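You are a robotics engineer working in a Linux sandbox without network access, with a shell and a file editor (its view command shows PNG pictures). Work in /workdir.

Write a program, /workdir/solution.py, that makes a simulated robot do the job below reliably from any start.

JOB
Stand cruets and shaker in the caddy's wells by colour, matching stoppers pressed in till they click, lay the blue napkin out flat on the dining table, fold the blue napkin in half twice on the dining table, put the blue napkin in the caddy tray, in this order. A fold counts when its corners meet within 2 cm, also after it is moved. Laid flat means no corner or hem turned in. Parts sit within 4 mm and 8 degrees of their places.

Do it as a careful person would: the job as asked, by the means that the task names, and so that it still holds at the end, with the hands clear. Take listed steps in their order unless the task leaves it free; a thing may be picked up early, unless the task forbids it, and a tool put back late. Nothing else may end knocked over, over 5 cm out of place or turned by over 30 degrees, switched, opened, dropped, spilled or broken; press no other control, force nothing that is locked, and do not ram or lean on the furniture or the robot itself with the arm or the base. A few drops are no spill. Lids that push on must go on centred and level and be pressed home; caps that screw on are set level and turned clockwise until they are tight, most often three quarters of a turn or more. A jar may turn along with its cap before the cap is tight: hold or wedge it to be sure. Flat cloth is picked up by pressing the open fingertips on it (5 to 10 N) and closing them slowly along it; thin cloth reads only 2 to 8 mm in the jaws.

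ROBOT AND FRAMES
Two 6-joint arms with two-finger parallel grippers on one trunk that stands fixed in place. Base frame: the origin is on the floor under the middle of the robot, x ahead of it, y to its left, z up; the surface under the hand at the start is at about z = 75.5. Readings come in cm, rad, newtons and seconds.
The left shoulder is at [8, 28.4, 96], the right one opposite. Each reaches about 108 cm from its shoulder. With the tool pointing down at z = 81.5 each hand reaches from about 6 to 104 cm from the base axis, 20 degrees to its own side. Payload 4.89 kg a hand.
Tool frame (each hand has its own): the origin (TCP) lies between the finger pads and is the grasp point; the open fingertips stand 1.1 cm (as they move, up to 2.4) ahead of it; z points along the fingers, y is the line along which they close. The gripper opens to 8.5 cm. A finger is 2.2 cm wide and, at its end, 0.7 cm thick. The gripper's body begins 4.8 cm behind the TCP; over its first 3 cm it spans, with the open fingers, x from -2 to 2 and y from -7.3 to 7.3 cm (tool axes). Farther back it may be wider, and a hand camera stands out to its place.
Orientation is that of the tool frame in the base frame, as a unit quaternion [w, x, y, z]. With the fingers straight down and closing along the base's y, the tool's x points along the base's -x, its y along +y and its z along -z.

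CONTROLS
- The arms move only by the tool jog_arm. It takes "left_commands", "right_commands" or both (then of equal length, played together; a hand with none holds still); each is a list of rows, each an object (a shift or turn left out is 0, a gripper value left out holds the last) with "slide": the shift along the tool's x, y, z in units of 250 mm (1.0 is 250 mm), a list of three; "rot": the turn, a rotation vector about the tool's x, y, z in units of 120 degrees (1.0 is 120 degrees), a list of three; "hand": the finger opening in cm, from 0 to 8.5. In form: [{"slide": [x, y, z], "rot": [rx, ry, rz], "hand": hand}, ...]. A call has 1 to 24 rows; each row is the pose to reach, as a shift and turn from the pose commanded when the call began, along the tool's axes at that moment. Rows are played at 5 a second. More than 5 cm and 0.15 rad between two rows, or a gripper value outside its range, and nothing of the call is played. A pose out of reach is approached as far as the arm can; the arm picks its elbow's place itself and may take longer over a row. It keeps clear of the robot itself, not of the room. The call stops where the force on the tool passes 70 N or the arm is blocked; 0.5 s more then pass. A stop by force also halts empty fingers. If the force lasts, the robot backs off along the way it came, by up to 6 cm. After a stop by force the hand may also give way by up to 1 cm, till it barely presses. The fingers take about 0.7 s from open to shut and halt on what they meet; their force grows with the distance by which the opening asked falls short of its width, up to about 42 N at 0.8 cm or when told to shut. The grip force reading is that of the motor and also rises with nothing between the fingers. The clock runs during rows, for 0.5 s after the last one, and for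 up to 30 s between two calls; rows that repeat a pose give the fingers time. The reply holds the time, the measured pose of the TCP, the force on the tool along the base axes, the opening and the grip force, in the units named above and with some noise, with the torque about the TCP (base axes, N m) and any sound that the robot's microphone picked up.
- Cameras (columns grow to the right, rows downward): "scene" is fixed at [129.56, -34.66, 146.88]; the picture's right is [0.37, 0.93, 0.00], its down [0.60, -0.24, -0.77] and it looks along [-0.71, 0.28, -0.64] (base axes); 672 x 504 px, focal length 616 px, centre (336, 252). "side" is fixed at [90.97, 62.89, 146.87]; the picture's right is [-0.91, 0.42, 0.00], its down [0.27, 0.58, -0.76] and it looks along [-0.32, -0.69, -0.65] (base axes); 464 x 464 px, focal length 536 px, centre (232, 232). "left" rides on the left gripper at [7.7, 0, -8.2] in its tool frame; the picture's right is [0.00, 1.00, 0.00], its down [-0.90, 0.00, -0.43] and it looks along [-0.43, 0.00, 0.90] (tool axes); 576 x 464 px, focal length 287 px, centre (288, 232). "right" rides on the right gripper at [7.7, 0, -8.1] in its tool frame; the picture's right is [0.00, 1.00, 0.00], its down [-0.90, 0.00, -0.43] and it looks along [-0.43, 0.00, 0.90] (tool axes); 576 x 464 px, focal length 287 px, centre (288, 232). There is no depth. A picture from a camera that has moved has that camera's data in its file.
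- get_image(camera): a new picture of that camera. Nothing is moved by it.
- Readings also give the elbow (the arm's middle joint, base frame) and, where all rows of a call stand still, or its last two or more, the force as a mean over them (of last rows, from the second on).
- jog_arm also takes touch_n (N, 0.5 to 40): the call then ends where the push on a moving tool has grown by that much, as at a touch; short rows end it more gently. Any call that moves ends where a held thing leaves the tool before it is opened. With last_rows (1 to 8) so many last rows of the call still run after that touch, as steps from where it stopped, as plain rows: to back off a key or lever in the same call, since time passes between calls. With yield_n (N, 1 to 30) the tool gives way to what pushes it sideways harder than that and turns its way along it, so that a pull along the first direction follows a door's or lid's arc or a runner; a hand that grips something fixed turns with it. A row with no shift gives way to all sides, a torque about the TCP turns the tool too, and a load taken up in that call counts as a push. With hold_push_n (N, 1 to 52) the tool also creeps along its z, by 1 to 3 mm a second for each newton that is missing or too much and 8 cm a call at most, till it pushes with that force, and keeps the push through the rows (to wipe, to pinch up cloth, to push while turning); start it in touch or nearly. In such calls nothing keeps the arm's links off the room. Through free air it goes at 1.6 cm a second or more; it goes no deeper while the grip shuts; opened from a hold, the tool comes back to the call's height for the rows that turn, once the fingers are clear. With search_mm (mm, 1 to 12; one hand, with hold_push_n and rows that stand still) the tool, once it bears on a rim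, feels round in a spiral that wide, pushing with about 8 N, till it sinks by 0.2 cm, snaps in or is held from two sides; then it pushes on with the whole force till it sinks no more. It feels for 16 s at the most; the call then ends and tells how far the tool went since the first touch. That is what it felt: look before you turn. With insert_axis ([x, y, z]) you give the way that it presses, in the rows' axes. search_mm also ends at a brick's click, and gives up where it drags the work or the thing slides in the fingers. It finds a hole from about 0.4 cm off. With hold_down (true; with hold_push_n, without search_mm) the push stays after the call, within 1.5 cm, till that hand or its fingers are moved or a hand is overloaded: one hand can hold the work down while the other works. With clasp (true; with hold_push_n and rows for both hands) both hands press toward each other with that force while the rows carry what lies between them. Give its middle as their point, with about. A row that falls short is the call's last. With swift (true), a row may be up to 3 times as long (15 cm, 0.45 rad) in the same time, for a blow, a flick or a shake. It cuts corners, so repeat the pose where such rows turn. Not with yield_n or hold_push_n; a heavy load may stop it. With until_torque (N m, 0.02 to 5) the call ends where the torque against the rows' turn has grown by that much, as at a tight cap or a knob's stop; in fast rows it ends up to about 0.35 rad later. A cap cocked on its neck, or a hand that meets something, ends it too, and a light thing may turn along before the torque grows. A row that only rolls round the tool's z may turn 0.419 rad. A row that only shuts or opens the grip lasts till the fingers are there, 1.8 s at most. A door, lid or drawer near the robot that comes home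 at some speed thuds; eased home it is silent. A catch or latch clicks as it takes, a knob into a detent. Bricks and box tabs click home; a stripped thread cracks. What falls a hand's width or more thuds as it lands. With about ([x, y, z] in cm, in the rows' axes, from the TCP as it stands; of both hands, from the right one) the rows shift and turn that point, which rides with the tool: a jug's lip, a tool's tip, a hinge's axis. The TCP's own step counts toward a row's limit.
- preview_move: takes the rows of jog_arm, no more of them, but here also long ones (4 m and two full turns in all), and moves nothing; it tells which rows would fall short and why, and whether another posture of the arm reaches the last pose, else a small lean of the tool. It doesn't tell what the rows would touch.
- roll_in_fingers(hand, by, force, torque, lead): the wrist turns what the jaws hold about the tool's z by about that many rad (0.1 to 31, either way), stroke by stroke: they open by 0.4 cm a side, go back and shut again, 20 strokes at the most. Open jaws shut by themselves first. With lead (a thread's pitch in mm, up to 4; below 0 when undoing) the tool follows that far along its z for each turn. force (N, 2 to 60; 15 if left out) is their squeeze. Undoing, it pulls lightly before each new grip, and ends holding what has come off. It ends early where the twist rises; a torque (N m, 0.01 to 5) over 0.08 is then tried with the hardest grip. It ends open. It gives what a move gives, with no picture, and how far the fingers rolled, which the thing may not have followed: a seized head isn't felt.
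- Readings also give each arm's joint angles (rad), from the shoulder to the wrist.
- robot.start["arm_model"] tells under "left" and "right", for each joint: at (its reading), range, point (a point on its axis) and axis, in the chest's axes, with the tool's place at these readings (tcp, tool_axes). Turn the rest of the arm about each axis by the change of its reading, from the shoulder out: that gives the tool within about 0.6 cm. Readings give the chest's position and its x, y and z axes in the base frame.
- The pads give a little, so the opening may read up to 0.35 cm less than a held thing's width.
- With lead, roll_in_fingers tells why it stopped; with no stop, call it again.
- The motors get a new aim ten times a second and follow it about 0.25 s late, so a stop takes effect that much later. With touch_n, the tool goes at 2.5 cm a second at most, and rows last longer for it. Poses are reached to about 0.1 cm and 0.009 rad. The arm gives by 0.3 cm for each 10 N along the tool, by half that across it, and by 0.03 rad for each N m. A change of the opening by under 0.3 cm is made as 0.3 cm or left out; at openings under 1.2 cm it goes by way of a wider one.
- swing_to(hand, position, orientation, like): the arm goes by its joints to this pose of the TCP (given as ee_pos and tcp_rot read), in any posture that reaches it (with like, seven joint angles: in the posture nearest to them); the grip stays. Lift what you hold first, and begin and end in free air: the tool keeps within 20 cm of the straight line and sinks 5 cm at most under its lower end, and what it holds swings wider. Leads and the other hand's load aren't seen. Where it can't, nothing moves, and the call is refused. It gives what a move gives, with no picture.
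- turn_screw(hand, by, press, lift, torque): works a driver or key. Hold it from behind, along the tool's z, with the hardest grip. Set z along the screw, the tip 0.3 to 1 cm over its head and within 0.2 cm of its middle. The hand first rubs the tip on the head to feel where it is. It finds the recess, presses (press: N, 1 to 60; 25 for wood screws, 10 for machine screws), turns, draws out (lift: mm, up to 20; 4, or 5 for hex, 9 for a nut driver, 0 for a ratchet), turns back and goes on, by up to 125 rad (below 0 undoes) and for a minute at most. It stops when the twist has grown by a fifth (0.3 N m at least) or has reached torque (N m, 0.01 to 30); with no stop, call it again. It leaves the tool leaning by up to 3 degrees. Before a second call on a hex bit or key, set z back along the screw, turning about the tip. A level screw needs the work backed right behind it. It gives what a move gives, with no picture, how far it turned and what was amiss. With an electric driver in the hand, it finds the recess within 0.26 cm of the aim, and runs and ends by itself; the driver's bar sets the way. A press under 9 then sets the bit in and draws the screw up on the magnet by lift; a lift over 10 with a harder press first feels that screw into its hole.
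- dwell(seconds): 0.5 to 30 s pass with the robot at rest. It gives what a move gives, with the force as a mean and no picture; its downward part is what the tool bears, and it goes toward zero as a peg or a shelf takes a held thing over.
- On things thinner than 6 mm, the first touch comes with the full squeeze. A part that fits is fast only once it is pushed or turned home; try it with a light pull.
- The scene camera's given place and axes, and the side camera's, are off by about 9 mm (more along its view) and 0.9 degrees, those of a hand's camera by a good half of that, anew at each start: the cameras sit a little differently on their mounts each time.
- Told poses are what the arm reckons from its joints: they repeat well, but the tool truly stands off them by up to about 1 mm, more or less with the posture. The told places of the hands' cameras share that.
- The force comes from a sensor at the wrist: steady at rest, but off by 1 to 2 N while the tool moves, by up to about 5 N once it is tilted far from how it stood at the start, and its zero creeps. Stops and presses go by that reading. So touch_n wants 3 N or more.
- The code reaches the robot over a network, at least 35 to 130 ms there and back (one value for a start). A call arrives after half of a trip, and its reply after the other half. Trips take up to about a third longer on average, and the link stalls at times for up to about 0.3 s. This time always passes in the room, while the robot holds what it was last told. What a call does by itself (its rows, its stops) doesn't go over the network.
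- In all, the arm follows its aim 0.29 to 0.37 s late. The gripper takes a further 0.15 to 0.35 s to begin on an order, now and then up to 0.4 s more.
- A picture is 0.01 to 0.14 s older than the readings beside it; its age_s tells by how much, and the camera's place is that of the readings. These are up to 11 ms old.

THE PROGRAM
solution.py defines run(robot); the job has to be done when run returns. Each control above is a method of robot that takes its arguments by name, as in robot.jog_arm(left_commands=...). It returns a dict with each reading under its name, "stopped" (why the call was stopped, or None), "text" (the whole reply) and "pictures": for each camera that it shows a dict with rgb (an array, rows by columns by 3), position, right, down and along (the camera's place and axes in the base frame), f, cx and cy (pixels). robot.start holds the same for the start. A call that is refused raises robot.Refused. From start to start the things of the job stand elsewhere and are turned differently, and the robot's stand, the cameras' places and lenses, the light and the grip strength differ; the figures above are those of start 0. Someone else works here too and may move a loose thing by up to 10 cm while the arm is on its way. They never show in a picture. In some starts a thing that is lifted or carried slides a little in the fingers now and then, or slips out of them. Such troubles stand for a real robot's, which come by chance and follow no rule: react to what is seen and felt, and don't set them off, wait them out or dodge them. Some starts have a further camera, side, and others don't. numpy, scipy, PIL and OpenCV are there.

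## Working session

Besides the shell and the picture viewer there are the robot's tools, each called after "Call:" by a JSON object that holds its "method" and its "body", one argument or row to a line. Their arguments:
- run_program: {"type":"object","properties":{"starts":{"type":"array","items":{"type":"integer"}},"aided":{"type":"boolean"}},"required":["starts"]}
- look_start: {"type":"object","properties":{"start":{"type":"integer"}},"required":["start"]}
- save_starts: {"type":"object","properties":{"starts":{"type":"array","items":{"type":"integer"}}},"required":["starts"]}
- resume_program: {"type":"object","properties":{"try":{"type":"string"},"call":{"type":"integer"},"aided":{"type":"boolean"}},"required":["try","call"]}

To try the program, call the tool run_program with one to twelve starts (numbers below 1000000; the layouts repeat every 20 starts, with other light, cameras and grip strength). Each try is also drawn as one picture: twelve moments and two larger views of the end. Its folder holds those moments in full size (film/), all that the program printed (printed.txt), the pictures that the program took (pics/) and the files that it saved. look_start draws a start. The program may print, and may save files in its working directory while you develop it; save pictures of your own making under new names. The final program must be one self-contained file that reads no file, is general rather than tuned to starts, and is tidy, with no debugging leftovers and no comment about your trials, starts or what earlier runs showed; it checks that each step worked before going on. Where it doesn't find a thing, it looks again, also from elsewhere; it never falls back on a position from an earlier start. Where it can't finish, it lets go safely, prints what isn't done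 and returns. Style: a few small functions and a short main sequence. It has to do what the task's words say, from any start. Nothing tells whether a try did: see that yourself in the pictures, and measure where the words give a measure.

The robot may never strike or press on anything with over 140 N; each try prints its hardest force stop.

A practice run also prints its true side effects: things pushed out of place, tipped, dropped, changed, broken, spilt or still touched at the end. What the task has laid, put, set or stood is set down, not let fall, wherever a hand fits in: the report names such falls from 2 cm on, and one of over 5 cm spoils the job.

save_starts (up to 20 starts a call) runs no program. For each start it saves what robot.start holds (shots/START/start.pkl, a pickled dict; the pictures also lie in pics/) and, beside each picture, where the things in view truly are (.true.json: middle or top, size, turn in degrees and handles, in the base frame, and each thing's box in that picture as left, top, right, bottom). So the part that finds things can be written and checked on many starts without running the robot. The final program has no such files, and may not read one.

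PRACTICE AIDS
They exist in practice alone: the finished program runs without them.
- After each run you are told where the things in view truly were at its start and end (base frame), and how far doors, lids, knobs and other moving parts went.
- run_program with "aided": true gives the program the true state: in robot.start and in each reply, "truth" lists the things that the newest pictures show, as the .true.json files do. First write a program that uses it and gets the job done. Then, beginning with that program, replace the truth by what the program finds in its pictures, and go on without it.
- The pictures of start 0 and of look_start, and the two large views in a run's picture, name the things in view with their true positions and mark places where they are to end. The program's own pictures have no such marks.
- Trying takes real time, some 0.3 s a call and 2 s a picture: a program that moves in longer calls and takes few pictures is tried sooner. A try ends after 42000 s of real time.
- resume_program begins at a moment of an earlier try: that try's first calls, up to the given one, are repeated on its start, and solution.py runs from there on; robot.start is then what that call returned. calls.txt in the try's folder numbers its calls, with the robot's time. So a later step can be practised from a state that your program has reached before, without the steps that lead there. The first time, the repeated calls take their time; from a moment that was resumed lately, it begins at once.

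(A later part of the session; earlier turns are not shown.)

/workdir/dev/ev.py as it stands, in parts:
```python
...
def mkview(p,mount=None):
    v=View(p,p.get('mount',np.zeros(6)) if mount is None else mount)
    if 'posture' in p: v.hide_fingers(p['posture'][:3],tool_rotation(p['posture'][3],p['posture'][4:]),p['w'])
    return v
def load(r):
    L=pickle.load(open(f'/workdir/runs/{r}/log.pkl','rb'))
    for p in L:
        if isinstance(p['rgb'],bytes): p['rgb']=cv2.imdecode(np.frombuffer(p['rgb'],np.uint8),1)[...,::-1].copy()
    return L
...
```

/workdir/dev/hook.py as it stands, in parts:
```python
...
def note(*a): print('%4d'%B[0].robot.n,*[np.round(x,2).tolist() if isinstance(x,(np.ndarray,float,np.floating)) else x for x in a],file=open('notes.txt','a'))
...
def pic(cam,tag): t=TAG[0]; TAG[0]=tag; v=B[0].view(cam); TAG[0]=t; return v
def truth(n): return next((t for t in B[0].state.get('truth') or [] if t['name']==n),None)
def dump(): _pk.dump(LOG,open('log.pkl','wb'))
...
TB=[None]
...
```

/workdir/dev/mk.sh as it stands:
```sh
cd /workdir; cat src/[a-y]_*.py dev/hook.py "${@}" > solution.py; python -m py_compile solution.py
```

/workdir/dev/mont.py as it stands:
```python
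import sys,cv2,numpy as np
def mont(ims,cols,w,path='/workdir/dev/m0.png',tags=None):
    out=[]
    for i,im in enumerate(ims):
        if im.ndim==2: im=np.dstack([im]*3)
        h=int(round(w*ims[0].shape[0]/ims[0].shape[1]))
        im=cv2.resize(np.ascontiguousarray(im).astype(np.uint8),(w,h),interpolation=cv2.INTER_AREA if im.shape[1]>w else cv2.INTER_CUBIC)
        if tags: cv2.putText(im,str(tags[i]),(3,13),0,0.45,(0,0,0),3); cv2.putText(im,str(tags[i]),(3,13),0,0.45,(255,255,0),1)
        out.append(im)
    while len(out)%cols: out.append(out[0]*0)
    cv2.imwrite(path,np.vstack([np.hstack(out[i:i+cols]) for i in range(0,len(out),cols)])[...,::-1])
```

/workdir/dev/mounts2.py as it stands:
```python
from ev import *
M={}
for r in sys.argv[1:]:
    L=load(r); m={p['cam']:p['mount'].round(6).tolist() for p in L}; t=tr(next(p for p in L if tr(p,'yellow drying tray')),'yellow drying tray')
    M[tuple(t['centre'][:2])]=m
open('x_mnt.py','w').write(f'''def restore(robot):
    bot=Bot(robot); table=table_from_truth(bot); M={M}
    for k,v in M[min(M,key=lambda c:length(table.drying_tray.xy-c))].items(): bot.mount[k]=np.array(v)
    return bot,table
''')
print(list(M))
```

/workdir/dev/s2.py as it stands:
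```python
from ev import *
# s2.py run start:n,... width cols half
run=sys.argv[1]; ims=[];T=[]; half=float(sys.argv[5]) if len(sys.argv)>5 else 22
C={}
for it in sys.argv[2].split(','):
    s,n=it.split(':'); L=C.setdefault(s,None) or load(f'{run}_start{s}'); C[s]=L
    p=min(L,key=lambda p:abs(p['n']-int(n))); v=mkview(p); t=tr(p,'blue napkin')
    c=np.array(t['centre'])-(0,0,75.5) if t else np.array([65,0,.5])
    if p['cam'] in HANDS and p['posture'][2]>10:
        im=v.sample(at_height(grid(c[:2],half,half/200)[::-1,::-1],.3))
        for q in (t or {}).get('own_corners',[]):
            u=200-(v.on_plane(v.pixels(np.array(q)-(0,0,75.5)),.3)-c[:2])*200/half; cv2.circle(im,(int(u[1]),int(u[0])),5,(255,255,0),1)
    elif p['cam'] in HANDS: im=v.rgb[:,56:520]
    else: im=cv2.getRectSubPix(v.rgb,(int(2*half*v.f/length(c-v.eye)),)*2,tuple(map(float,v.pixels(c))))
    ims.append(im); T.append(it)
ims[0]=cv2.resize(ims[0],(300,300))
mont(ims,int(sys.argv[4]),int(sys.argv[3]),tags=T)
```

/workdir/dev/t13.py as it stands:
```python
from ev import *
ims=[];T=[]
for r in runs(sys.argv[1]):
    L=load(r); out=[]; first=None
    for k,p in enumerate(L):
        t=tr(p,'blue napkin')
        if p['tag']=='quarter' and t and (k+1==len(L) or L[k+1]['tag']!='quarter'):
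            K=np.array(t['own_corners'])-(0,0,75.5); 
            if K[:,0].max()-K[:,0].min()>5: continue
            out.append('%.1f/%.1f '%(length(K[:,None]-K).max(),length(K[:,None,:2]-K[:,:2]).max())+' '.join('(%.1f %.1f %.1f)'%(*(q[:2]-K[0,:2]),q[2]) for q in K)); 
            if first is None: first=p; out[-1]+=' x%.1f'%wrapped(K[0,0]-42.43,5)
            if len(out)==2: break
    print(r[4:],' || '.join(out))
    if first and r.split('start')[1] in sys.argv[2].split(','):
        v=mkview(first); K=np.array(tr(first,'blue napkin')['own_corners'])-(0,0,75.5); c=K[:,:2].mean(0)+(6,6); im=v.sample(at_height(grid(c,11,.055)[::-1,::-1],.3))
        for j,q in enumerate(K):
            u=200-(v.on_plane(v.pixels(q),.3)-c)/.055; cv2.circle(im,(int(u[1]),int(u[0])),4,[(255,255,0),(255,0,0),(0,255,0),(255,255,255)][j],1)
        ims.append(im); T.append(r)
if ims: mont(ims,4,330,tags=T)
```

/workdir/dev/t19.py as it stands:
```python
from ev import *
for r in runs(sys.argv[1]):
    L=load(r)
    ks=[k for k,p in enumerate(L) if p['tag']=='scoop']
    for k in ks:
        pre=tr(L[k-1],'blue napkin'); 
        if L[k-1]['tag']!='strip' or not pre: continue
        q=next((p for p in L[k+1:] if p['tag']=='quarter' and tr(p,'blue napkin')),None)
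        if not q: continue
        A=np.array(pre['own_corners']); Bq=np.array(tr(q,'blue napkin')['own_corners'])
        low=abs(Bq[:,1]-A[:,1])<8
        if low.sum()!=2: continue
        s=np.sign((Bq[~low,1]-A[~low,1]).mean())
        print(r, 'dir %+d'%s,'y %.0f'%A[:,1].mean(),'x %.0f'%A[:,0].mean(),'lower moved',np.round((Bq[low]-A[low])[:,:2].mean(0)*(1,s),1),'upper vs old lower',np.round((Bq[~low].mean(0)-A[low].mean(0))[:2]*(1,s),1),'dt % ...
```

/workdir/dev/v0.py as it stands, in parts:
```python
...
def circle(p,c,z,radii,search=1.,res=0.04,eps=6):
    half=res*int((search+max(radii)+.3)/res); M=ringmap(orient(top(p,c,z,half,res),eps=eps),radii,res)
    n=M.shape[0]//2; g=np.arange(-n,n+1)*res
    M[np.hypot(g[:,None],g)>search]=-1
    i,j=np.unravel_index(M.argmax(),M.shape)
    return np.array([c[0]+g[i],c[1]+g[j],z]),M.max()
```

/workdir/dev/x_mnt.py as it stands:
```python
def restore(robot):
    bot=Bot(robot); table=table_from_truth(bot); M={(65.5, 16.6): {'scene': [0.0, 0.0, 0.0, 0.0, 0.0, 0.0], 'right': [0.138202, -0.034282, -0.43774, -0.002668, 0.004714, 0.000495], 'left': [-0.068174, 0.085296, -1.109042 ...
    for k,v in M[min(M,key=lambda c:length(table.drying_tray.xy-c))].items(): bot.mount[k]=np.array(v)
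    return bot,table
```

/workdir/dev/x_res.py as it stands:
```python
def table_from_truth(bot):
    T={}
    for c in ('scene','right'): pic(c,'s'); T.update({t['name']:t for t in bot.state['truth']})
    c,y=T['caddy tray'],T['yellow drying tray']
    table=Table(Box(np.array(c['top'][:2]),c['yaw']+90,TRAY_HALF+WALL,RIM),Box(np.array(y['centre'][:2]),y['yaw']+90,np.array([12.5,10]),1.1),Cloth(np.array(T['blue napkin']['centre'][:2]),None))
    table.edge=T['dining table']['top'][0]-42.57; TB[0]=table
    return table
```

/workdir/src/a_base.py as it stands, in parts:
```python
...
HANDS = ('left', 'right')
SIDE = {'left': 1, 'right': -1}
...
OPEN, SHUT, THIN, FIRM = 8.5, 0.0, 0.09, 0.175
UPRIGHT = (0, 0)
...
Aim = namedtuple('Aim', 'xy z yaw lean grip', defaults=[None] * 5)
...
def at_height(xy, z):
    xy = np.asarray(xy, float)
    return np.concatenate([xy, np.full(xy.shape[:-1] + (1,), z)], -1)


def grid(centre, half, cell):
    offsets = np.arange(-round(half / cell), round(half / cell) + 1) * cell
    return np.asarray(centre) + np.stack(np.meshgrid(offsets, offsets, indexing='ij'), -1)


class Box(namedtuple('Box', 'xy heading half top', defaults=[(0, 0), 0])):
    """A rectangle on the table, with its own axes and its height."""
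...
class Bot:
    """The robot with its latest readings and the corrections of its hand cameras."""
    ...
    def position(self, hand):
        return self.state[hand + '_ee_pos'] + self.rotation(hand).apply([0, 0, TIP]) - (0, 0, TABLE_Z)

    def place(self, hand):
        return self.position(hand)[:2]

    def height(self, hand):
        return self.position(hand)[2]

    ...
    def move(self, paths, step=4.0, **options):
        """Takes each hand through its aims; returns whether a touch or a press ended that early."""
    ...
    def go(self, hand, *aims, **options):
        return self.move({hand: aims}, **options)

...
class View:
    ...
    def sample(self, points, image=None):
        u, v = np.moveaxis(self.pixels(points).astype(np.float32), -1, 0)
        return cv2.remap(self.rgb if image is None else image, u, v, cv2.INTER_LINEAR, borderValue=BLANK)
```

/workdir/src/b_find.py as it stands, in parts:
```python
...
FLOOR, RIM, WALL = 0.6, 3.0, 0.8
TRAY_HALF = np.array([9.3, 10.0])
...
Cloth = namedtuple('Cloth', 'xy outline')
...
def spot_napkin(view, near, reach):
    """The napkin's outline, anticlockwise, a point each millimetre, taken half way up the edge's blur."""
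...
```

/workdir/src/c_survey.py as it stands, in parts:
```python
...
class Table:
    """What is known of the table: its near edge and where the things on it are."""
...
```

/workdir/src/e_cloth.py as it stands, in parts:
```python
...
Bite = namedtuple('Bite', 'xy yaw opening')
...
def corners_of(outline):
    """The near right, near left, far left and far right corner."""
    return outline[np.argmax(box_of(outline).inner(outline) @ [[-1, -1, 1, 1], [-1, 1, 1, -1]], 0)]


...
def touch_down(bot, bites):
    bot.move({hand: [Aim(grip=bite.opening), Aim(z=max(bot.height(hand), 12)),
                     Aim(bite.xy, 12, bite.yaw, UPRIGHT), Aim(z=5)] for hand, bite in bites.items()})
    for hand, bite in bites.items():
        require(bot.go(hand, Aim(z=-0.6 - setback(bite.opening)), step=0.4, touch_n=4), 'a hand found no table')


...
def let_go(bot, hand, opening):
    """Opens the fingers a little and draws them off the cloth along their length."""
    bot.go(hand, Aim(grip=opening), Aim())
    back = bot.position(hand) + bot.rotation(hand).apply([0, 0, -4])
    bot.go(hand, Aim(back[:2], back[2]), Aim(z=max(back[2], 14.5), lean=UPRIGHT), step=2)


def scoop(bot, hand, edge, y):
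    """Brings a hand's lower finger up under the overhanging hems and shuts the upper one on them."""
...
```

View /workdir/dev/m0.png

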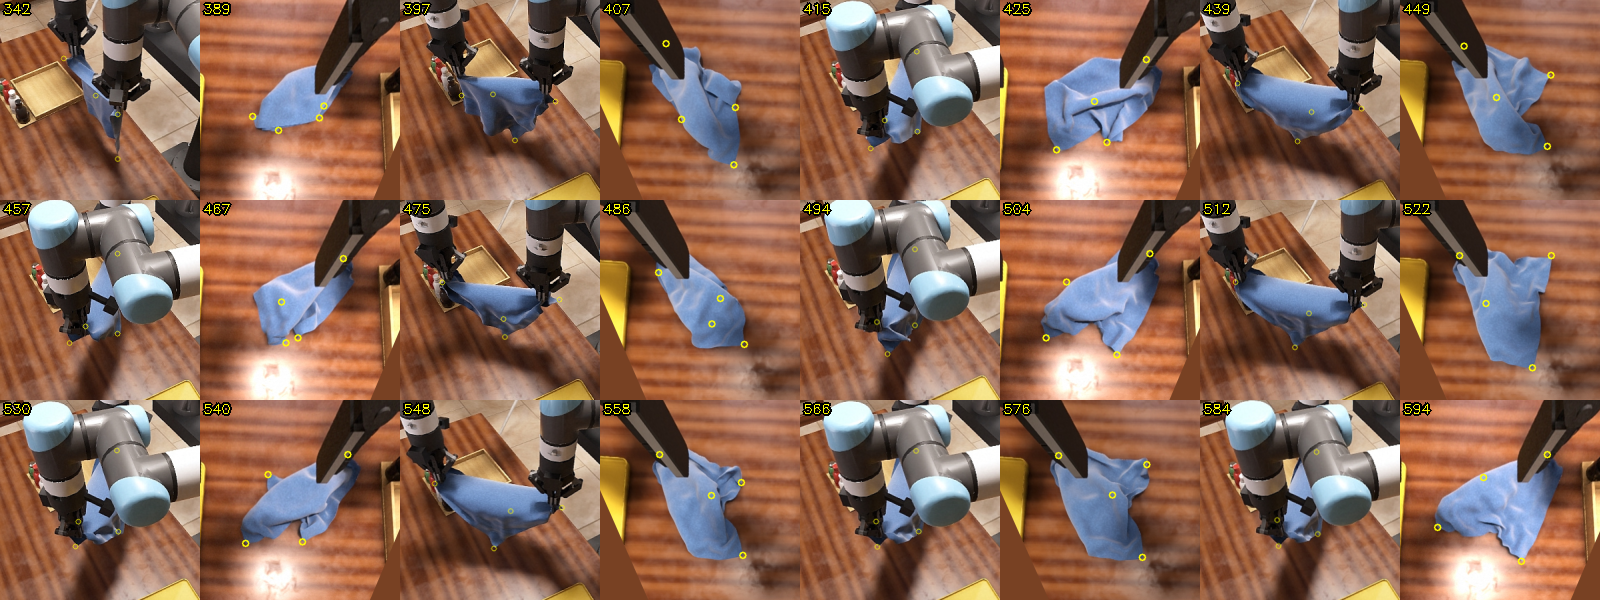

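```bash
cd /workdir/dev; python mounts2.py 072_start141 072_start149 072_start143; cat > x_w.py <<'E'
def run(robot):
    bot,table=restore(robot); table.edge=42.44
    def st(tag):
        pic('scene','s'); K=np.array(truth('blue napkin')['own_corners'])-(table.edge,0,75.5); note(tag,K[[1,2]].ravel(),'|',K[[0,3]].ravel())
    try:
        st(0); y=bot.place('left')[1]; hand='left'
        let_go(bot,hand,2); st('off')
        touch_down(bot,{hand:Bite(np.array([table.edge+2.2,y]),0,SHUT)})
        bot.go(hand,Aim(),Aim((table.edge+1.2,y)),Aim(),step=0.3,hold_push_n=4); bot.go(hand,Aim(z=6)); st('drag')
        scoop(bot,hand,table.edge,y); st('scoop')
    except Trouble: pass
    finally: dump()
E
sh mk.sh dev/x_res.py dev/x_mnt.py dev/x_w.py
```

```text
[(66.8, 32.0), (64.9, 17.0), (64.4, 27.1)]
```

Call:
{"method": "resume_program", "body": {
  "try": "072_start141",
  "call": 379,
  "aided": true
}}

```text
start 141: the program crashed; ended at 865 s after 2 calls; force stops 0; side effects: blue napkin is still touched; picture: runs/073_start141/film.png
truly, at the start (base frame, cm): table caddy middle [66.2, -32.2, 77.0], turned -87.0 degrees; soy cruet middle [66.9, 27.5, 80.0], turned -94.0 degrees; vinegar cruet middle [75.1, 35.9, 80.0], turned -94.0 degrees; chili cruet middle [74.4, 26.9, 80.0], turned -94.0 degrees; sesame shaker middle [67.6, 36.5, 79.2], turned -94.0 degrees; black stopper middle [60.2, 38.0, 77.0], turned -94.0 degrees; white stopper middle [59.4, 27.0, 77.0], turned -94.0 degrees; red stopper middle [59.8, 32.5, 77.0], turned -94.0 degrees; blue napkin middle [66.5, 2.1, 77.4], its own corners [[57.6, -4.1, 75.7], [60.0, 4.9, 75.6], [64.3, 16.3, 77.3], [77.2, -3.7, 75.6]], 33% lying open; dining table top [85.0, 0.0, 75.5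], turned 90.0 degrees; caddy tray top [63.1, -32.3, 76.1], turned -87.0 degrees; yellow drying tray middle [66.8, 32.0, 76.0], turned -94.0 degrees
truly, at the end (base frame, cm): table caddy middle [66.3, -32.2, 77.0], turned -87.0 degrees; soy cruet middle [76.1, -23.9, 80.1], turned -87.0 degrees; vinegar cruet middle [76.4, -29.1, 80.1], turned -91.0 degrees; chili cruet middle [76.7, -34.2, 80.1], turned -88.0 degrees; sesame shaker middle [76.8, -39.4, 79.3], turned -93.0 degrees; black stopper middle [76.1, -23.9, 84.3], turned -88.0 degrees; white stopper middle [76.4, -29.1, 84.3], turned -75.0 degrees; red stopper middle [76.7, -34.2, 84.3], turned -90.0 degrees; blue napkin middle [48.8, 0.0, 75.7], its own corners [[42.5, -14.9, 75.6], [41.7, 14.6, 76.0], [41.8, 14.9, 75.5], [42.1, -14.4, 75.5]], 52% lying open; dining table top [85.0, 0.0, 75.5], turned 90.0 degrees; caddy tray top [63.2, -32.3, 76.1], turned -87.0 degrees
Traceback (most recent call last):
  File "solution.py", line 1326, in run
    bot,table=restore(robot); table.edge=42.44
              ~~~~~~~^^^^^^^
  File "solution.py", line 1322, in restore
    bot=Bot(robot); table=table_from_truth(bot); M={(66.8, 32.0): {'scene': [0.0, 0.0, 0.0, 0.0, 0.0, 0.0], 'right': [-0.162025, 0.297476, 0.636098, -0.004001, 0.006303, -0.002328], 'left': [0.070797, 0.184499, -0.72452, -0.000449, 0.0041, -0.004239]}, (64.9, 17.0): {'scene': [0.0, 0.0, 0.0, 0.0, 0.0, 0.0], 'right': [0.294782, -0.562701, 0.396383, -0.002456, 0.006047, -0.008191], 'left': [0.421552, 0.01279, 0.603809, -0.000528, -0.011436, -0.01024]}, (64.4, 27.1): {'scene': [0.0, 0.0, 0.0, 0.0, 0.0, 0.0], 'right': [-0.414896, 0.67895, 0.725224, 0.008065, -0.004208, 0.002294], 'left': [0.070742, 0.057748, -0.986501, -0.002289, -0.005711, 0.012696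]}}
                          ~~~~~~~~~~~~~~~~^^^^^
  File "solution.py", line 1317, in table_from_truth
    c,y=T['caddy tray'],T['yellow drying tray']
                        ~^^^^^^^^^^^^^^^^^^^^^^
KeyError: 'yellow drying tray'
```

```bash
cd /workdir/dev; cat ../runs/073_start141/notes.txt
```

```text
cat: ../runs/073_start141/notes.txt: No such file or directory
```

```bash
cd /workdir/dev; cat > x_141.py <<'E'
def restore(robot):
    bot=Bot(robot); bot.mount['right']=np.array([-0.162025, 0.297476, 0.636098, -0.004001, 0.006303, -0.002328]); bot.mount['left']=np.array([0.070797, 0.184499, -0.72452, -0.000449, 0.0041, -0.004239])
    table=Table(Box(np.array([63.2,-32.3]),3,TRAY_HALF+WALL,RIM),Box(np.array([66.8,32.]),-4,np.array([12.5,10]),1.1),Cloth(np.array([49.,0]),np.array([[42,-15.],[42,15],[56,15],[56,-15]])))
    table.edge=42.44; TB[0]=table
    return bot,table
E
sh mk.sh dev/x_141.py dev/x_w.py
```

```text
(no output)
```

Call:
{"method": "resume_program", "body": {
  "try": "072_start141",
  "call": 379,
  "aided": true
}}

```text
start 141: the program ran to its end; ended at 891 s after 14 calls; force stops 0; side effects: blue napkin is still touched; picture: runs/074_start141/film.png
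truly, at the start (base frame, cm): table caddy middle [66.2, -32.2, 77.0], turned -87.0 degrees; soy cruet middle [66.9, 27.5, 80.0], turned -94.0 degrees; vinegar cruet middle [75.1, 35.9, 80.0], turned -94.0 degrees; chili cruet middle [74.4, 26.9, 80.0], turned -94.0 degrees; sesame shaker middle [67.6, 36.5, 79.2], turned -94.0 degrees; black stopper middle [60.2, 38.0, 77.0], turned -94.0 degrees; white stopper middle [59.4, 27.0, 77.0], turned -94.0 degrees; red stopper middle [59.8, 32.5, 77.0], turned -94.0 degrees; blue napkin middle [66.5, 2.1, 77.4], its own corners [[57.6, -4.1, 75.7], [60.0, 4.9, 75.6], [64.3, 16.3, 77.3], [77.2, -3.7, 75.6]], 33% lying open; dining table top [85.0, 0.0, 75.5], turned 90.0 degrees; caddy tray top [63.1, -32.3, 76.1], turned -87.0 degrees; yellow drying tray middle [66.8, 32.0, 76.0], turned -94.0 degrees
truly, at the end (base frame, cm): table caddy middle [66.3, -32.2, 77.0], turned -87.0 degrees; soy cruet middle [76.1, -23.9, 80.1], turned -87.0 degrees; vinegar cruet middle [76.4, -29.1, 80.1], turned -91.0 degrees; chili cruet middle [76.7, -34.2, 80.1], turned -88.0 degrees; sesame shaker middle [76.8, -39.4, 79.3], turned -93.0 degrees; black stopper middle [76.1, -23.9, 84.3], turned -88.0 degrees; white stopper middle [76.4, -29.1, 84.3], turned -75.0 degrees; red stopper middle [76.7, -34.2, 84.3], turned -90.0 degrees; blue napkin middle [48.8, 0.0, 75.7], its own corners [[42.0, -14.8, 76.9], [41.7, 14.6, 75.9], [41.8, 14.9, 75.5], [42.2, -14.3, 76.7]], 52% lying open; dining table top [85.0, 0.0, 75.5], turned 90.0 degrees; caddy tray top [63.2, -32.3, 76.1], turned -87.0 degrees
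```

```bash
cd /workdir/dev; cat ../runs/074_start141/notes.txt
```

```text
   1 0 [-0.74, 14.6, 0.5, -0.64, 14.9, 0.0] | [0.06, -14.9, 0.1, -0.34, -14.4, 0.0]
   4 off [-0.74, 14.6, 0.4, -0.64, 14.9, 0.0] | [-0.54, -15.0, 0.1, -0.44, -14.4, 0.0]
   9 drag [-0.64, 14.6, 0.4, -0.64, 14.9, 0.0] | [-0.64, -15.0, 0.0, -0.44, -14.4, -0.1]
   9    pre R [-0.64, -15.0, 0.0, -0.44, -14.4, -0.1] L [-0.64, 14.6, 0.4, -0.64, 14.9, 0.0]
  13    scoop 0.19 [1.3, -0.1, 2.6]
  13    post R [-0.44, -14.8, 1.4, -0.24, -14.3, 1.2] L [-0.74, 14.6, 0.4, -0.64, 14.9, 0.0]
  14 scoop [-0.74, 14.6, 0.4, -0.64, 14.9, 0.0] | [-0.44, -14.8, 1.4, -0.24, -14.3, 1.2]
```

```bash
cd /workdir/dev; python t19.py 072; for s in 143 144 140 137; do echo == $s; grep -E "pre R|post R|true MAX" ../runs/072_start$s/notes.txt | cut -c1-150; done; python t13.py 072 x | cut -c1-150; python s2.py 072 143:390,144:393,140:337,137:448,143:401,143:418,144:419,140:363 350 4 19
```

```text
072_start133 dir +1 y -11 x 42 lower moved [0.1 0.8] upper vs old lower [-0.3  0.4] dt 23.1
072_start134 dir +1 y -3 x 42 lower moved [0.1 0.8] upper vs old lower [-0.4  0.5] dt 23.0
072_start137 dir +1 y 0 x 42 lower moved [0.1 0.4] upper vs old lower [-0.8  0.2] dt 23.8
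072_start140 dir +1 y -1 x 42 lower moved [0.  0.4] upper vs old lower [-0.4 -0.1] dt 23.8
072_start143 dir +1 y -2 x 42 lower moved [0.8 2. ] upper vs old lower [0.3 0.6] dt 23.3
072_start144 dir +1 y -0 x 42 lower moved [0.2 0.9] upper vs old lower [-0.7 -0.1] dt 22.9
072_start146 dir +1 y -3 x 42 lower moved [0.1 0.1] upper vs old lower [0. 0.] dt 23.9
072_start147 dir +1 y -0 x 47 lower moved [0.6 0.5] upper vs old lower [0.  0.2] dt 23.2
072_start151 dir +1 y 0 x 42 lower moved [0.2 0.5] upper vs old lower [0.  0.8] dt 23.4
072_start159 dir +1 y 0 x 42 lower moved [0.3 0.5] upper vs old lower [-0.2  0. ] dt 22.6
== 143
 401    pre R [-0.79, -16.4, -0.2, -0.79, -16.4, -0.3] L [-0.79, 13.2, -0.7, -0.69, 13.4, 0.0]
 405    post R [-0.59, -16.3, 1.2, -0.79, -16.2, 1.6] L [-0.79, 13.1, -0.8, -0.79, 13.3, -0.1]
 418    true MAX 1.8 [[0.1, -0.9], [0.4, 0.9], [0.1, 0.6], [-0.6, -0.5]] x -0.19 top 77.2
 437    true MAX 1.7 [[0.7, 0.1], [-0.7, 0.1], [-0.6, 0.1], [0.7, -0.5]] x 12.53 top 77.8
== 144
 404    pre R [-0.87, -15.0, -0.2, -0.77, -14.7, -0.3] L [-0.47, 14.7, 0.3, -0.67, 14.9, 0.0]
 408    post R [-0.67, -14.7, 1.6, -0.47, -14.5, 1.4] L [-0.57, 14.7, 0.3, -0.67, 14.8, 0.0]
 419    true MAX 1.4 [[-0.5, -0.5], [0.5, 0.5], [0.4, 0.5], [-0.4, -0.4]] x -0.87 top 77.0
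 435    true MAX 1.2 [[0.3, -0.4], [-0.3, 0.4], [-0.5, 0.4], [0.5, -0.4]] x 11.63 top 77.8
== 140
 348    pre R [-0.54, -15.8, -0.1, -0.54, -15.4, -0.2] L [-0.74, 14.0, 0.0, -0.54, 14.1, -0.9]
 352    post R [-0.54, -15.5, 1.6, -0.44, -15.3, 1.3] L [-0.74, 14.0, 0.0, -0.54, 14.1, -1.0]
 363    true MAX 1.5 [[-0.1, -0.3], [0.2, 0.2], [0.3, 0.3], [-0.3, -0.2]] x -0.82 top 77.0
 381    true MAX 0.9 [[0.2, -0.0], [-0.2, -0.0], [-0.4, -0.0], [0.3, 0.1]] x 12.33 top 77.7
== 137
 459    pre R [-0.62, -14.9, -0.9, -0.82, -14.8, -0.3] L [-0.72, 14.8, -0.5, -0.52, 15.0, 0.2]
 463    post R [-0.82, -14.4, 2.0, -0.72, -14.4, 1.8] L [-0.72, 14.7, -0.5, -0.52, 15.0, 0.2]
 474    true MAX 1.2 [[-0.5, -0.3], [0.5, 0.3], [0.2, -0.1], [-0.4, 0.1]] x -0.97 top 77.3
 490    true MAX 0.6 [[0.1, -0.2], [-0.1, 0.3], [-0.0, 0.0], [0.1, -0.1]] x 13.01 top 77.5
start133 1.2/0.9 (0.0 0.0 0.1) (0.5 0.7 -0.1) (0.5 0.5 -0.5) (0.1 0.3 0.6) x-1.0 || 0.6/0.5 (0.0 0.0 0.9) (-0.4 0.0 0.8) (-0.4 -0.2 0.7) (0.0 0.1 1.1)
start134 0.8/0.7 (0.0 0.0 0.2) (0.4 0.2 0.0) (0.7 0.1 -0.1) (0.1 -0.2 0.4) x-1.0 || 0.7/0.4 (0.0 0.0 1.0) (0.0 0.0 0.8) (-0.1 0.2 0.7) (0.3 0.0 1.2)
start137 1.2/1.2 (0.0 0.0 0.0) (1.0 0.6 0.0) (0.7 0.2 -0.3) (0.1 0.4 0.2) x-1.4 || 0.6/0.5 (0.0 0.0 1.0) (-0.2 0.5 0.8) (-0.1 0.2 0.7) (0.0 0.1 1.2)
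start140 1.5/0.8 (0.0 0.0 0.1) (0.3 0.5 0.1) (0.4 0.6 -0.8) (-0.2 0.1 0.5) x-0.9 || 0.9/0.7 (0.0 0.0 0.9) (-0.4 0.0 0.8) (-0.6 0.0 0.7) (0.1 0.1 1.2)
start141 
start143 1.8/1.8 (0.0 0.0 0.2) (0.3 1.8 0.3) (0.0 1.5 0.0) (-0.7 0.4 0.3) x-0.0 || 1.7/1.5 (0.0 0.0 1.1) (-1.4 0.0 0.8) (-1.3 0.0 0.7) (0.0 -0.6 1.6)
start144 1.4/1.4 (0.0 0.0 0.1) (1.0 1.0 0.2) (0.9 1.0 0.1) (0.1 0.1 0.4) x-1.3 || 1.2/1.2 (0.0 0.0 0.9) (-0.6 0.7 0.9) (-0.8 0.7 0.8) (0.2 0.0 1.0)
start146 0.9/0.9 (0.0 0.0 0.2) (-0.3 -0.1 0.1) (-0.4 -0.3 0.0) (-0.8 -0.5 0.3) x-0.4 || 0.9/0.9 (0.0 0.0 0.9) (0.2 -0.6 0.9) (0.1 -0.9 0.8) (0.6 -0.6 
start147 0.9/0.9 (0.0 0.0 0.2) (0.3 0.4 0.2) (0.3 0.2 0.0) (-0.5 0.1 0.4) x-0.4 || 0.8/0.7 (0.0 0.0 1.1) (-0.6 0.1 1.0) (-0.7 0.0 0.7) (-0.5 -0.1 1.2)
start149 
start151 1.2/0.6 (0.0 0.0 0.3) (0.0 -0.2 0.1) (0.0 -0.3 0.0) (-0.5 0.0 1.0) x-0.4 || 1.0/0.4 (0.0 0.0 1.2) (0.2 -0.2 1.2) (0.3 -0.3 0.7) (0.0 -0.1 1.6
start159 1.1/0.9 (0.0 0.0 0.4) (0.1 0.5 0.3) (0.2 0.4 0.2) (-0.7 0.1 0.7) x-0.4 || 1.3/1.3 (0.0 0.0 0.9) (-0.8 -0.3 0.8) (-1.1 -0.1 0.7) (-0.9 0.9 1.0
```

View /workdir/dev/m0.png

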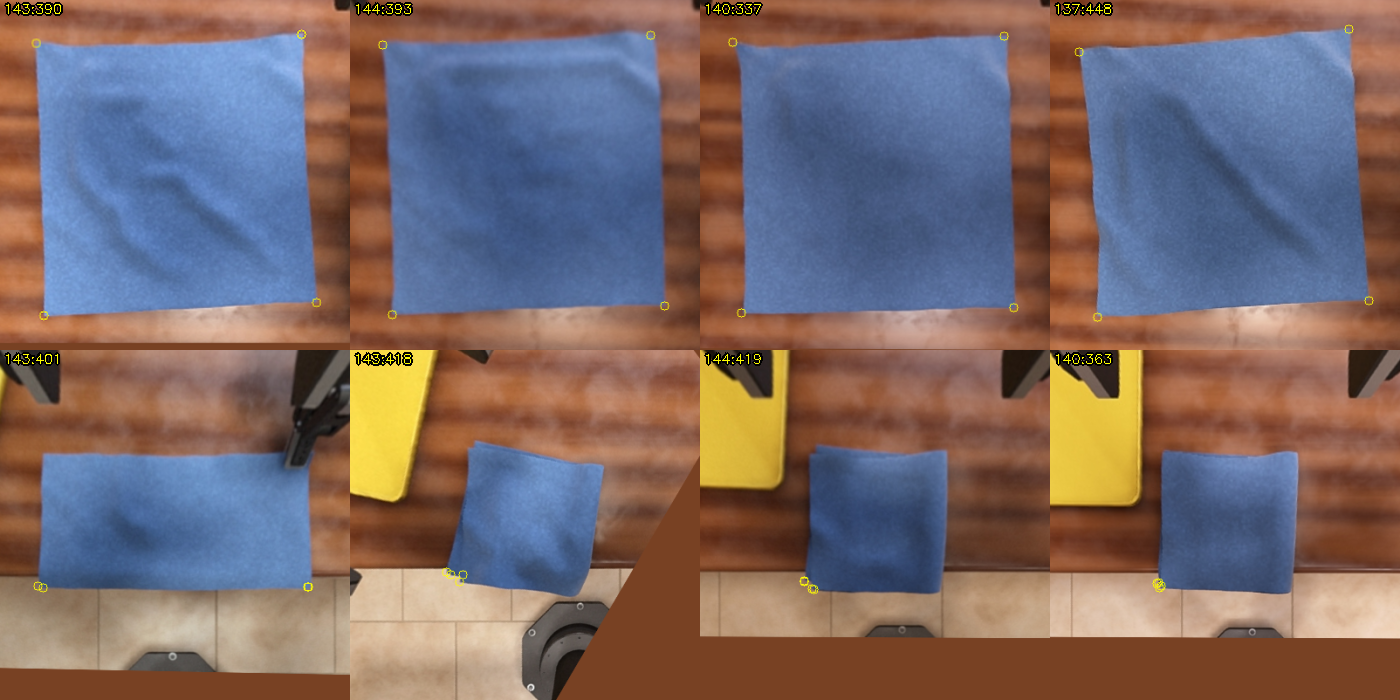

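```bash
cd /workdir/dev; cat > x_143.py <<'E'
def restore(robot):
    bot=Bot(robot); bot.mount['right']=np.array([-0.414896, 0.67895, 0.725224, 0.008065, -0.004208, 0.002294]); bot.mount['left']=np.array([0.070742, 0.057748, -0.986501, -0.002289, -0.005711, 0.012696])
    table=Table(Box(np.array([62.7,-36.6]),-1,TRAY_HALF+WALL,RIM),Box(np.array([64.4,27.1]),-12,np.array([12.5,10]),1.1),Cloth(np.array([49.,-1.5]),np.array([[42,-16.4],[42,13.4],[56,13.4],[56,-16.4]])))
    table.edge=42.49; TB[0]=table
    return bot,table
E
cat > x_w.py <<'E'
ZS=((0, 0.2, 0.4, 0.7, 1), (0, 7.2, 9.4, 6.4, 0.7)); STEP=1; STOPS=(8,17,20)
def run(robot):
    bot,table=restore(robot); total=-3.0
    P={h:bot.position(h) for h in HANDS}
    def st(tag):
        pic('right','roll'); K=np.array(truth('blue napkin')['own_corners'])-(table.edge,0,75.5); note(tag,K[[1,2]].ravel(),'|',K[[0,3]].ravel())
    def aim(hand, part):
        x, y, z = P[hand]
        roll = min(part / 0.85, 1)
        x += 0.7 * SIDE[hand] * np.sin(np.pi * roll) - 0.65 * part
        y += part * (total - 2 * y - 0.1)
        z += np.interp(part, *ZS)
        return Aim((x, y), z, SIDE[hand] * (180 * roll - 90), grip=SHUT)
    try:
        st(0); a=0
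        for b in STOPS:
            bot.move({h:[aim(h,k/20) for k in range(a+1,b+1) if k%2==0 or k==b] for h in HANDS},step=STEP); st(b/20); a=b
        bot.go('left', Aim(z=bot.height('left') + 0.3, grip=1.3), Aim(), Aim(bot.place('left') - (3.5, 0), lean=(-36, 0)), Aim(z=13, lean=UPRIGHT), step=1); st('s')
        let_go(bot, 'right', 2.5); st('k')
    except Trouble: pass
    finally: dump()
E
sh mk.sh dev/x_143.py dev/x_w.py
```

```text
(no output)
```

Call:
{"method": "resume_program", "body": {
  "try": "072_start143",
  "call": 405,
  "aided": true
}}

```text
start 143: the program ran to its end; ended at 975 s after 12 calls; force stops 0; side effects: none; picture: runs/075_start143/film.png
truly, at the start (base frame, cm): table caddy middle [65.7, -36.7, 77.0], turned -91.0 degrees; soy cruet middle [63.9, 22.6, 80.0], turned -102.0 degrees; vinegar cruet middle [73.2, 29.8, 80.0], turned -102.0 degrees; chili cruet middle [71.3, 21.0, 80.0], turned -102.0 degrees; sesame shaker middle [65.8, 31.4, 79.2], turned -102.0 degrees; black stopper middle [58.7, 34.0, 77.0], turned -102.0 degrees; white stopper middle [56.4, 23.2, 77.0], turned -102.0 degrees; red stopper middle [57.6, 28.6, 77.0], turned -102.0 degrees; blue napkin middle [66.5, -2.9, 77.4], its own corners [[57.6, -9.1, 75.7], [60.0, -0.1, 75.6], [64.3, 11.3, 77.3], [77.2, -8.7, 75.6]], 33% lying open; dining table top [85.0, -5.0, 75.5], turned 90.0 degrees; caddy tray top [62.6, -36.6, 76.1], turned -91.0 degrees; yellow drying tray middle [64.4, 27.1, 76.0], turned -102.0 degrees
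truly, at the end (base frame, cm): table caddy middle [65.8, -36.6, 77.0], turned -91.0 degrees; soy cruet middle [76.2, -29.0, 80.1], turned -104.0 degrees; vinegar cruet middle [76.1, -34.2, 80.1], turned -102.0 degrees; chili cruet middle [75.9, -39.3, 80.1], turned -103.0 degrees; sesame shaker middle [75.9, -44.5, 79.3], turned -104.0 degrees; black stopper middle [76.2, -29.0, 84.3], turned -105.0 degrees; white stopper middle [76.1, -34.2, 84.3], turned -104.0 degrees; red stopper middle [75.9, -39.3, 84.3], turned -103.0 degrees; blue napkin middle [48.1, 7.0, 75.8], its own corners [[42.7, 14.0, 75.8], [42.8, 15.4, 75.7], [42.6, 15.2, 75.6], [42.0, 14.4, 75.8]], 26% lying open; dining table top [85.0, -5.0, 75.5], turned 90.0 degrees; caddy tray top [62.7, -36.6, 76.1], turned -91.0 degrees; yellow drying tray middle [64.4, 27.1, 76.0], turned -102.0 degrees
```

```bash
cd /workdir/dev; cat ../runs/075_start143/notes.txt; python - <<'E'
from ev import *
L=load('075_start143'); ims=[p['rgb'] for p in L[:4]]
for p in L[:4]:
    v=mkview(p); c=np.array([49,5.]); im=v.sample(at_height(grid(c,16,.08)[::-1,::-1],.2),v.masked)
    n=spot_napkin(v,c,5)
    if n is not None:
        K=corners_of(n.outline); print(K.round(1).tolist())
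        for q in K: u=200-(q-c)/.08; cv2.circle(im,(int(u[1]),int(u[0])),5,(255,255,0),1)
    ims.append(im)
mont(ims,4,380)
E
```

```text
   1 0 [-0.79, 13.3, -0.1, -0.79, 13.1, -0.8] | [-0.79, -16.2, 1.6, -0.59, -16.3, 1.2]
   3 0.4 [-0.79, 13.3, 0.0, -0.79, 13.1, -0.8] | [1.31, -4.2, 12.4, 1.91, -4.3, 12.4]
   5 0.85 [-0.79, 13.4, 0.0, -0.69, 13.2, -0.8] | [-1.19, 8.9, 5.3, -0.59, 9.7, 5.1]
   7 1.0 [0.21, 15.4, 0.3, 0.01, 15.1, 0.0] | [-1.29, 12.7, 2.1, -0.89, 13.5, 2.0]
   9 s [0.31, 15.4, 0.1, 0.11, 15.2, 0.1] | [0.21, 14.0, 0.3, -0.49, 14.4, 0.3]
  12 k [0.31, 15.4, 0.2, 0.11, 15.2, 0.1] | [0.21, 14.0, 0.3, -0.49, 14.4, 0.3]
[[36.7, -6.7], [42.0, 13.1], [55.7, 12.9], [52.1, -7.4]]
[[35.3, -1.0], [35.1, 6.6], [56.1, 12.7], [56.2, 7.6]]
[[41.1, 5.3], [36.6, 11.1], [54.7, 12.9], [54.9, 12.8]]
```

View /workdir/dev/m0.png

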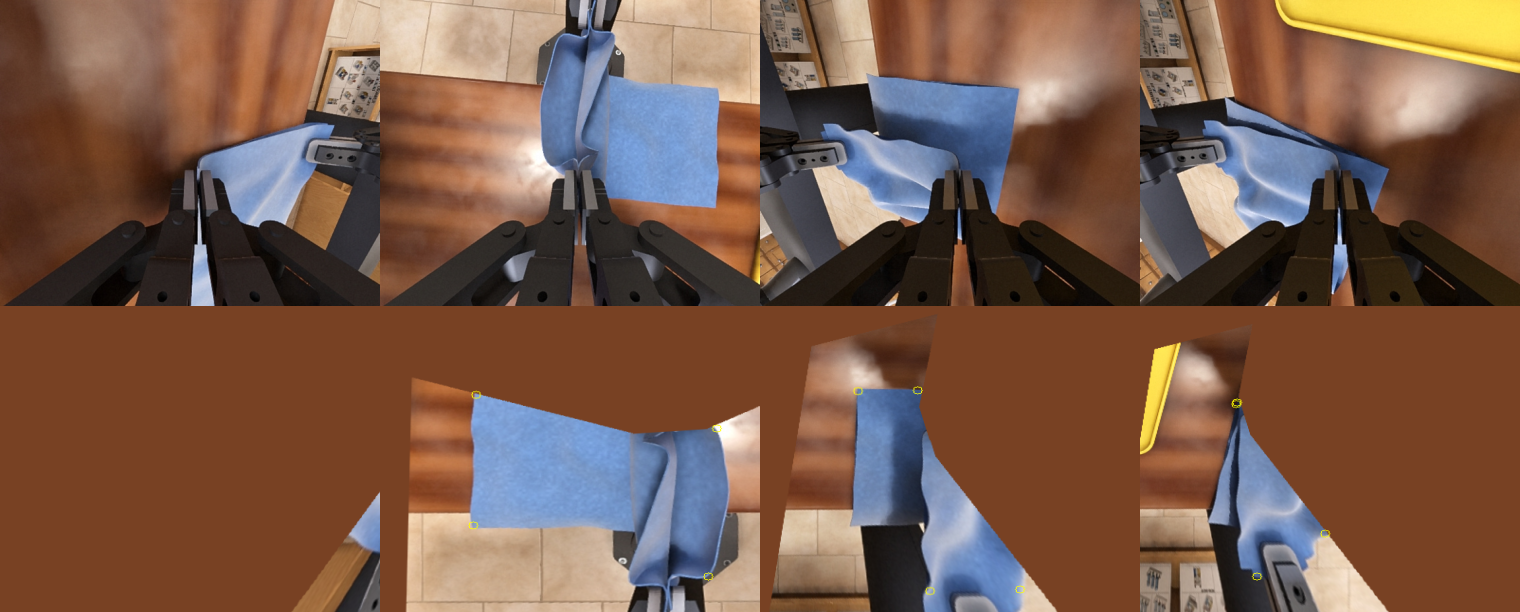

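```bash
cd /workdir/dev; sed -i '1s/.*/ZS=((0, 0.2, 0.4, 0.7, 0.95, 1), (0, 7.2, 9.4, 8.4, 5, 0.7)); STEP=1; STOPS=(19,20)/' x_w.py; sh mk.sh dev/x_143.py dev/x_w.py
```

```text
(no output)
```

Call:
{"method": "resume_program", "body": {
  "try": "072_start143",
  "call": 405,
  "aided": true
}}

```text
start 143: the program ran to its end; ended at 975 s after 11 calls; force stops 0; side effects: none; picture: runs/076_start143/film.png
truly, at the start (base frame, cm): table caddy middle [65.7, -36.7, 77.0], turned -91.0 degrees; soy cruet middle [63.9, 22.6, 80.0], turned -102.0 degrees; vinegar cruet middle [73.2, 29.8, 80.0], turned -102.0 degrees; chili cruet middle [71.3, 21.0, 80.0], turned -102.0 degrees; sesame shaker middle [65.8, 31.4, 79.2], turned -102.0 degrees; black stopper middle [58.7, 34.0, 77.0], turned -102.0 degrees; white stopper middle [56.4, 23.2, 77.0], turned -102.0 degrees; red stopper middle [57.6, 28.6, 77.0], turned -102.0 degrees; blue napkin middle [66.5, -2.9, 77.4], its own corners [[57.6, -9.1, 75.7], [60.0, -0.1, 75.6], [64.3, 11.3, 77.3], [77.2, -8.7, 75.6]], 33% lying open; dining table top [85.0, -5.0, 75.5], turned 90.0 degrees; caddy tray top [62.6, -36.6, 76.1], turned -91.0 degrees; yellow drying tray middle [64.4, 27.1, 76.0], turned -102.0 degrees
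truly, at the end (base frame, cm): table caddy middle [65.8, -36.6, 77.0], turned -91.0 degrees; soy cruet middle [76.2, -29.0, 80.1], turned -104.0 degrees; vinegar cruet middle [76.1, -34.2, 80.1], turned -102.0 degrees; chili cruet middle [75.9, -39.3, 80.1], turned -103.0 degrees; sesame shaker middle [75.9, -44.5, 79.3], turned -104.0 degrees; black stopper middle [76.2, -29.0, 84.3], turned -105.0 degrees; white stopper middle [76.1, -34.2, 84.3], turned -104.0 degrees; red stopper middle [75.9, -39.3, 84.3], turned -103.0 degrees; blue napkin middle [48.5, 7.2, 75.9], its own corners [[42.4, 13.9, 75.6], [42.3, 13.8, 75.6], [42.1, 13.6, 75.5], [42.1, 14.8, 75.6]], 25% lying open; dining table top [85.0, -5.0, 75.5], turned 90.0 degrees; caddy tray top [62.7, -36.6, 76.1], turned -91.0 degrees; yellow drying tray middle [64.4, 27.1, 76.0], turned -102.0 degrees
```

```bash
cd /workdir/dev; cat ../runs/076_start143/notes.txt
```

```text
   1 0 [-0.79, 13.3, -0.1, -0.79, 13.1, -0.8] | [-0.79, -16.2, 1.6, -0.59, -16.3, 1.2]
   4 0.95 [-0.69, 13.5, -0.1, -0.69, 13.2, -0.8] | [-1.29, 11.5, 6.6, -0.69, 12.3, 6.5]
   6 1.0 [-0.79, 13.5, 0.4, -0.79, 13.3, -0.7] | [-1.29, 12.7, 2.2, -0.79, 13.5, 2.1]
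   8 s [-0.19, 13.8, 0.1, -0.39, 13.6, 0.0] | [0.01, 13.7, 0.2, -0.19, 14.6, 0.2]
  11 k [-0.19, 13.8, 0.1, -0.39, 13.6, 0.0] | [-0.09, 13.9, 0.1, -0.39, 14.8, 0.1]
```

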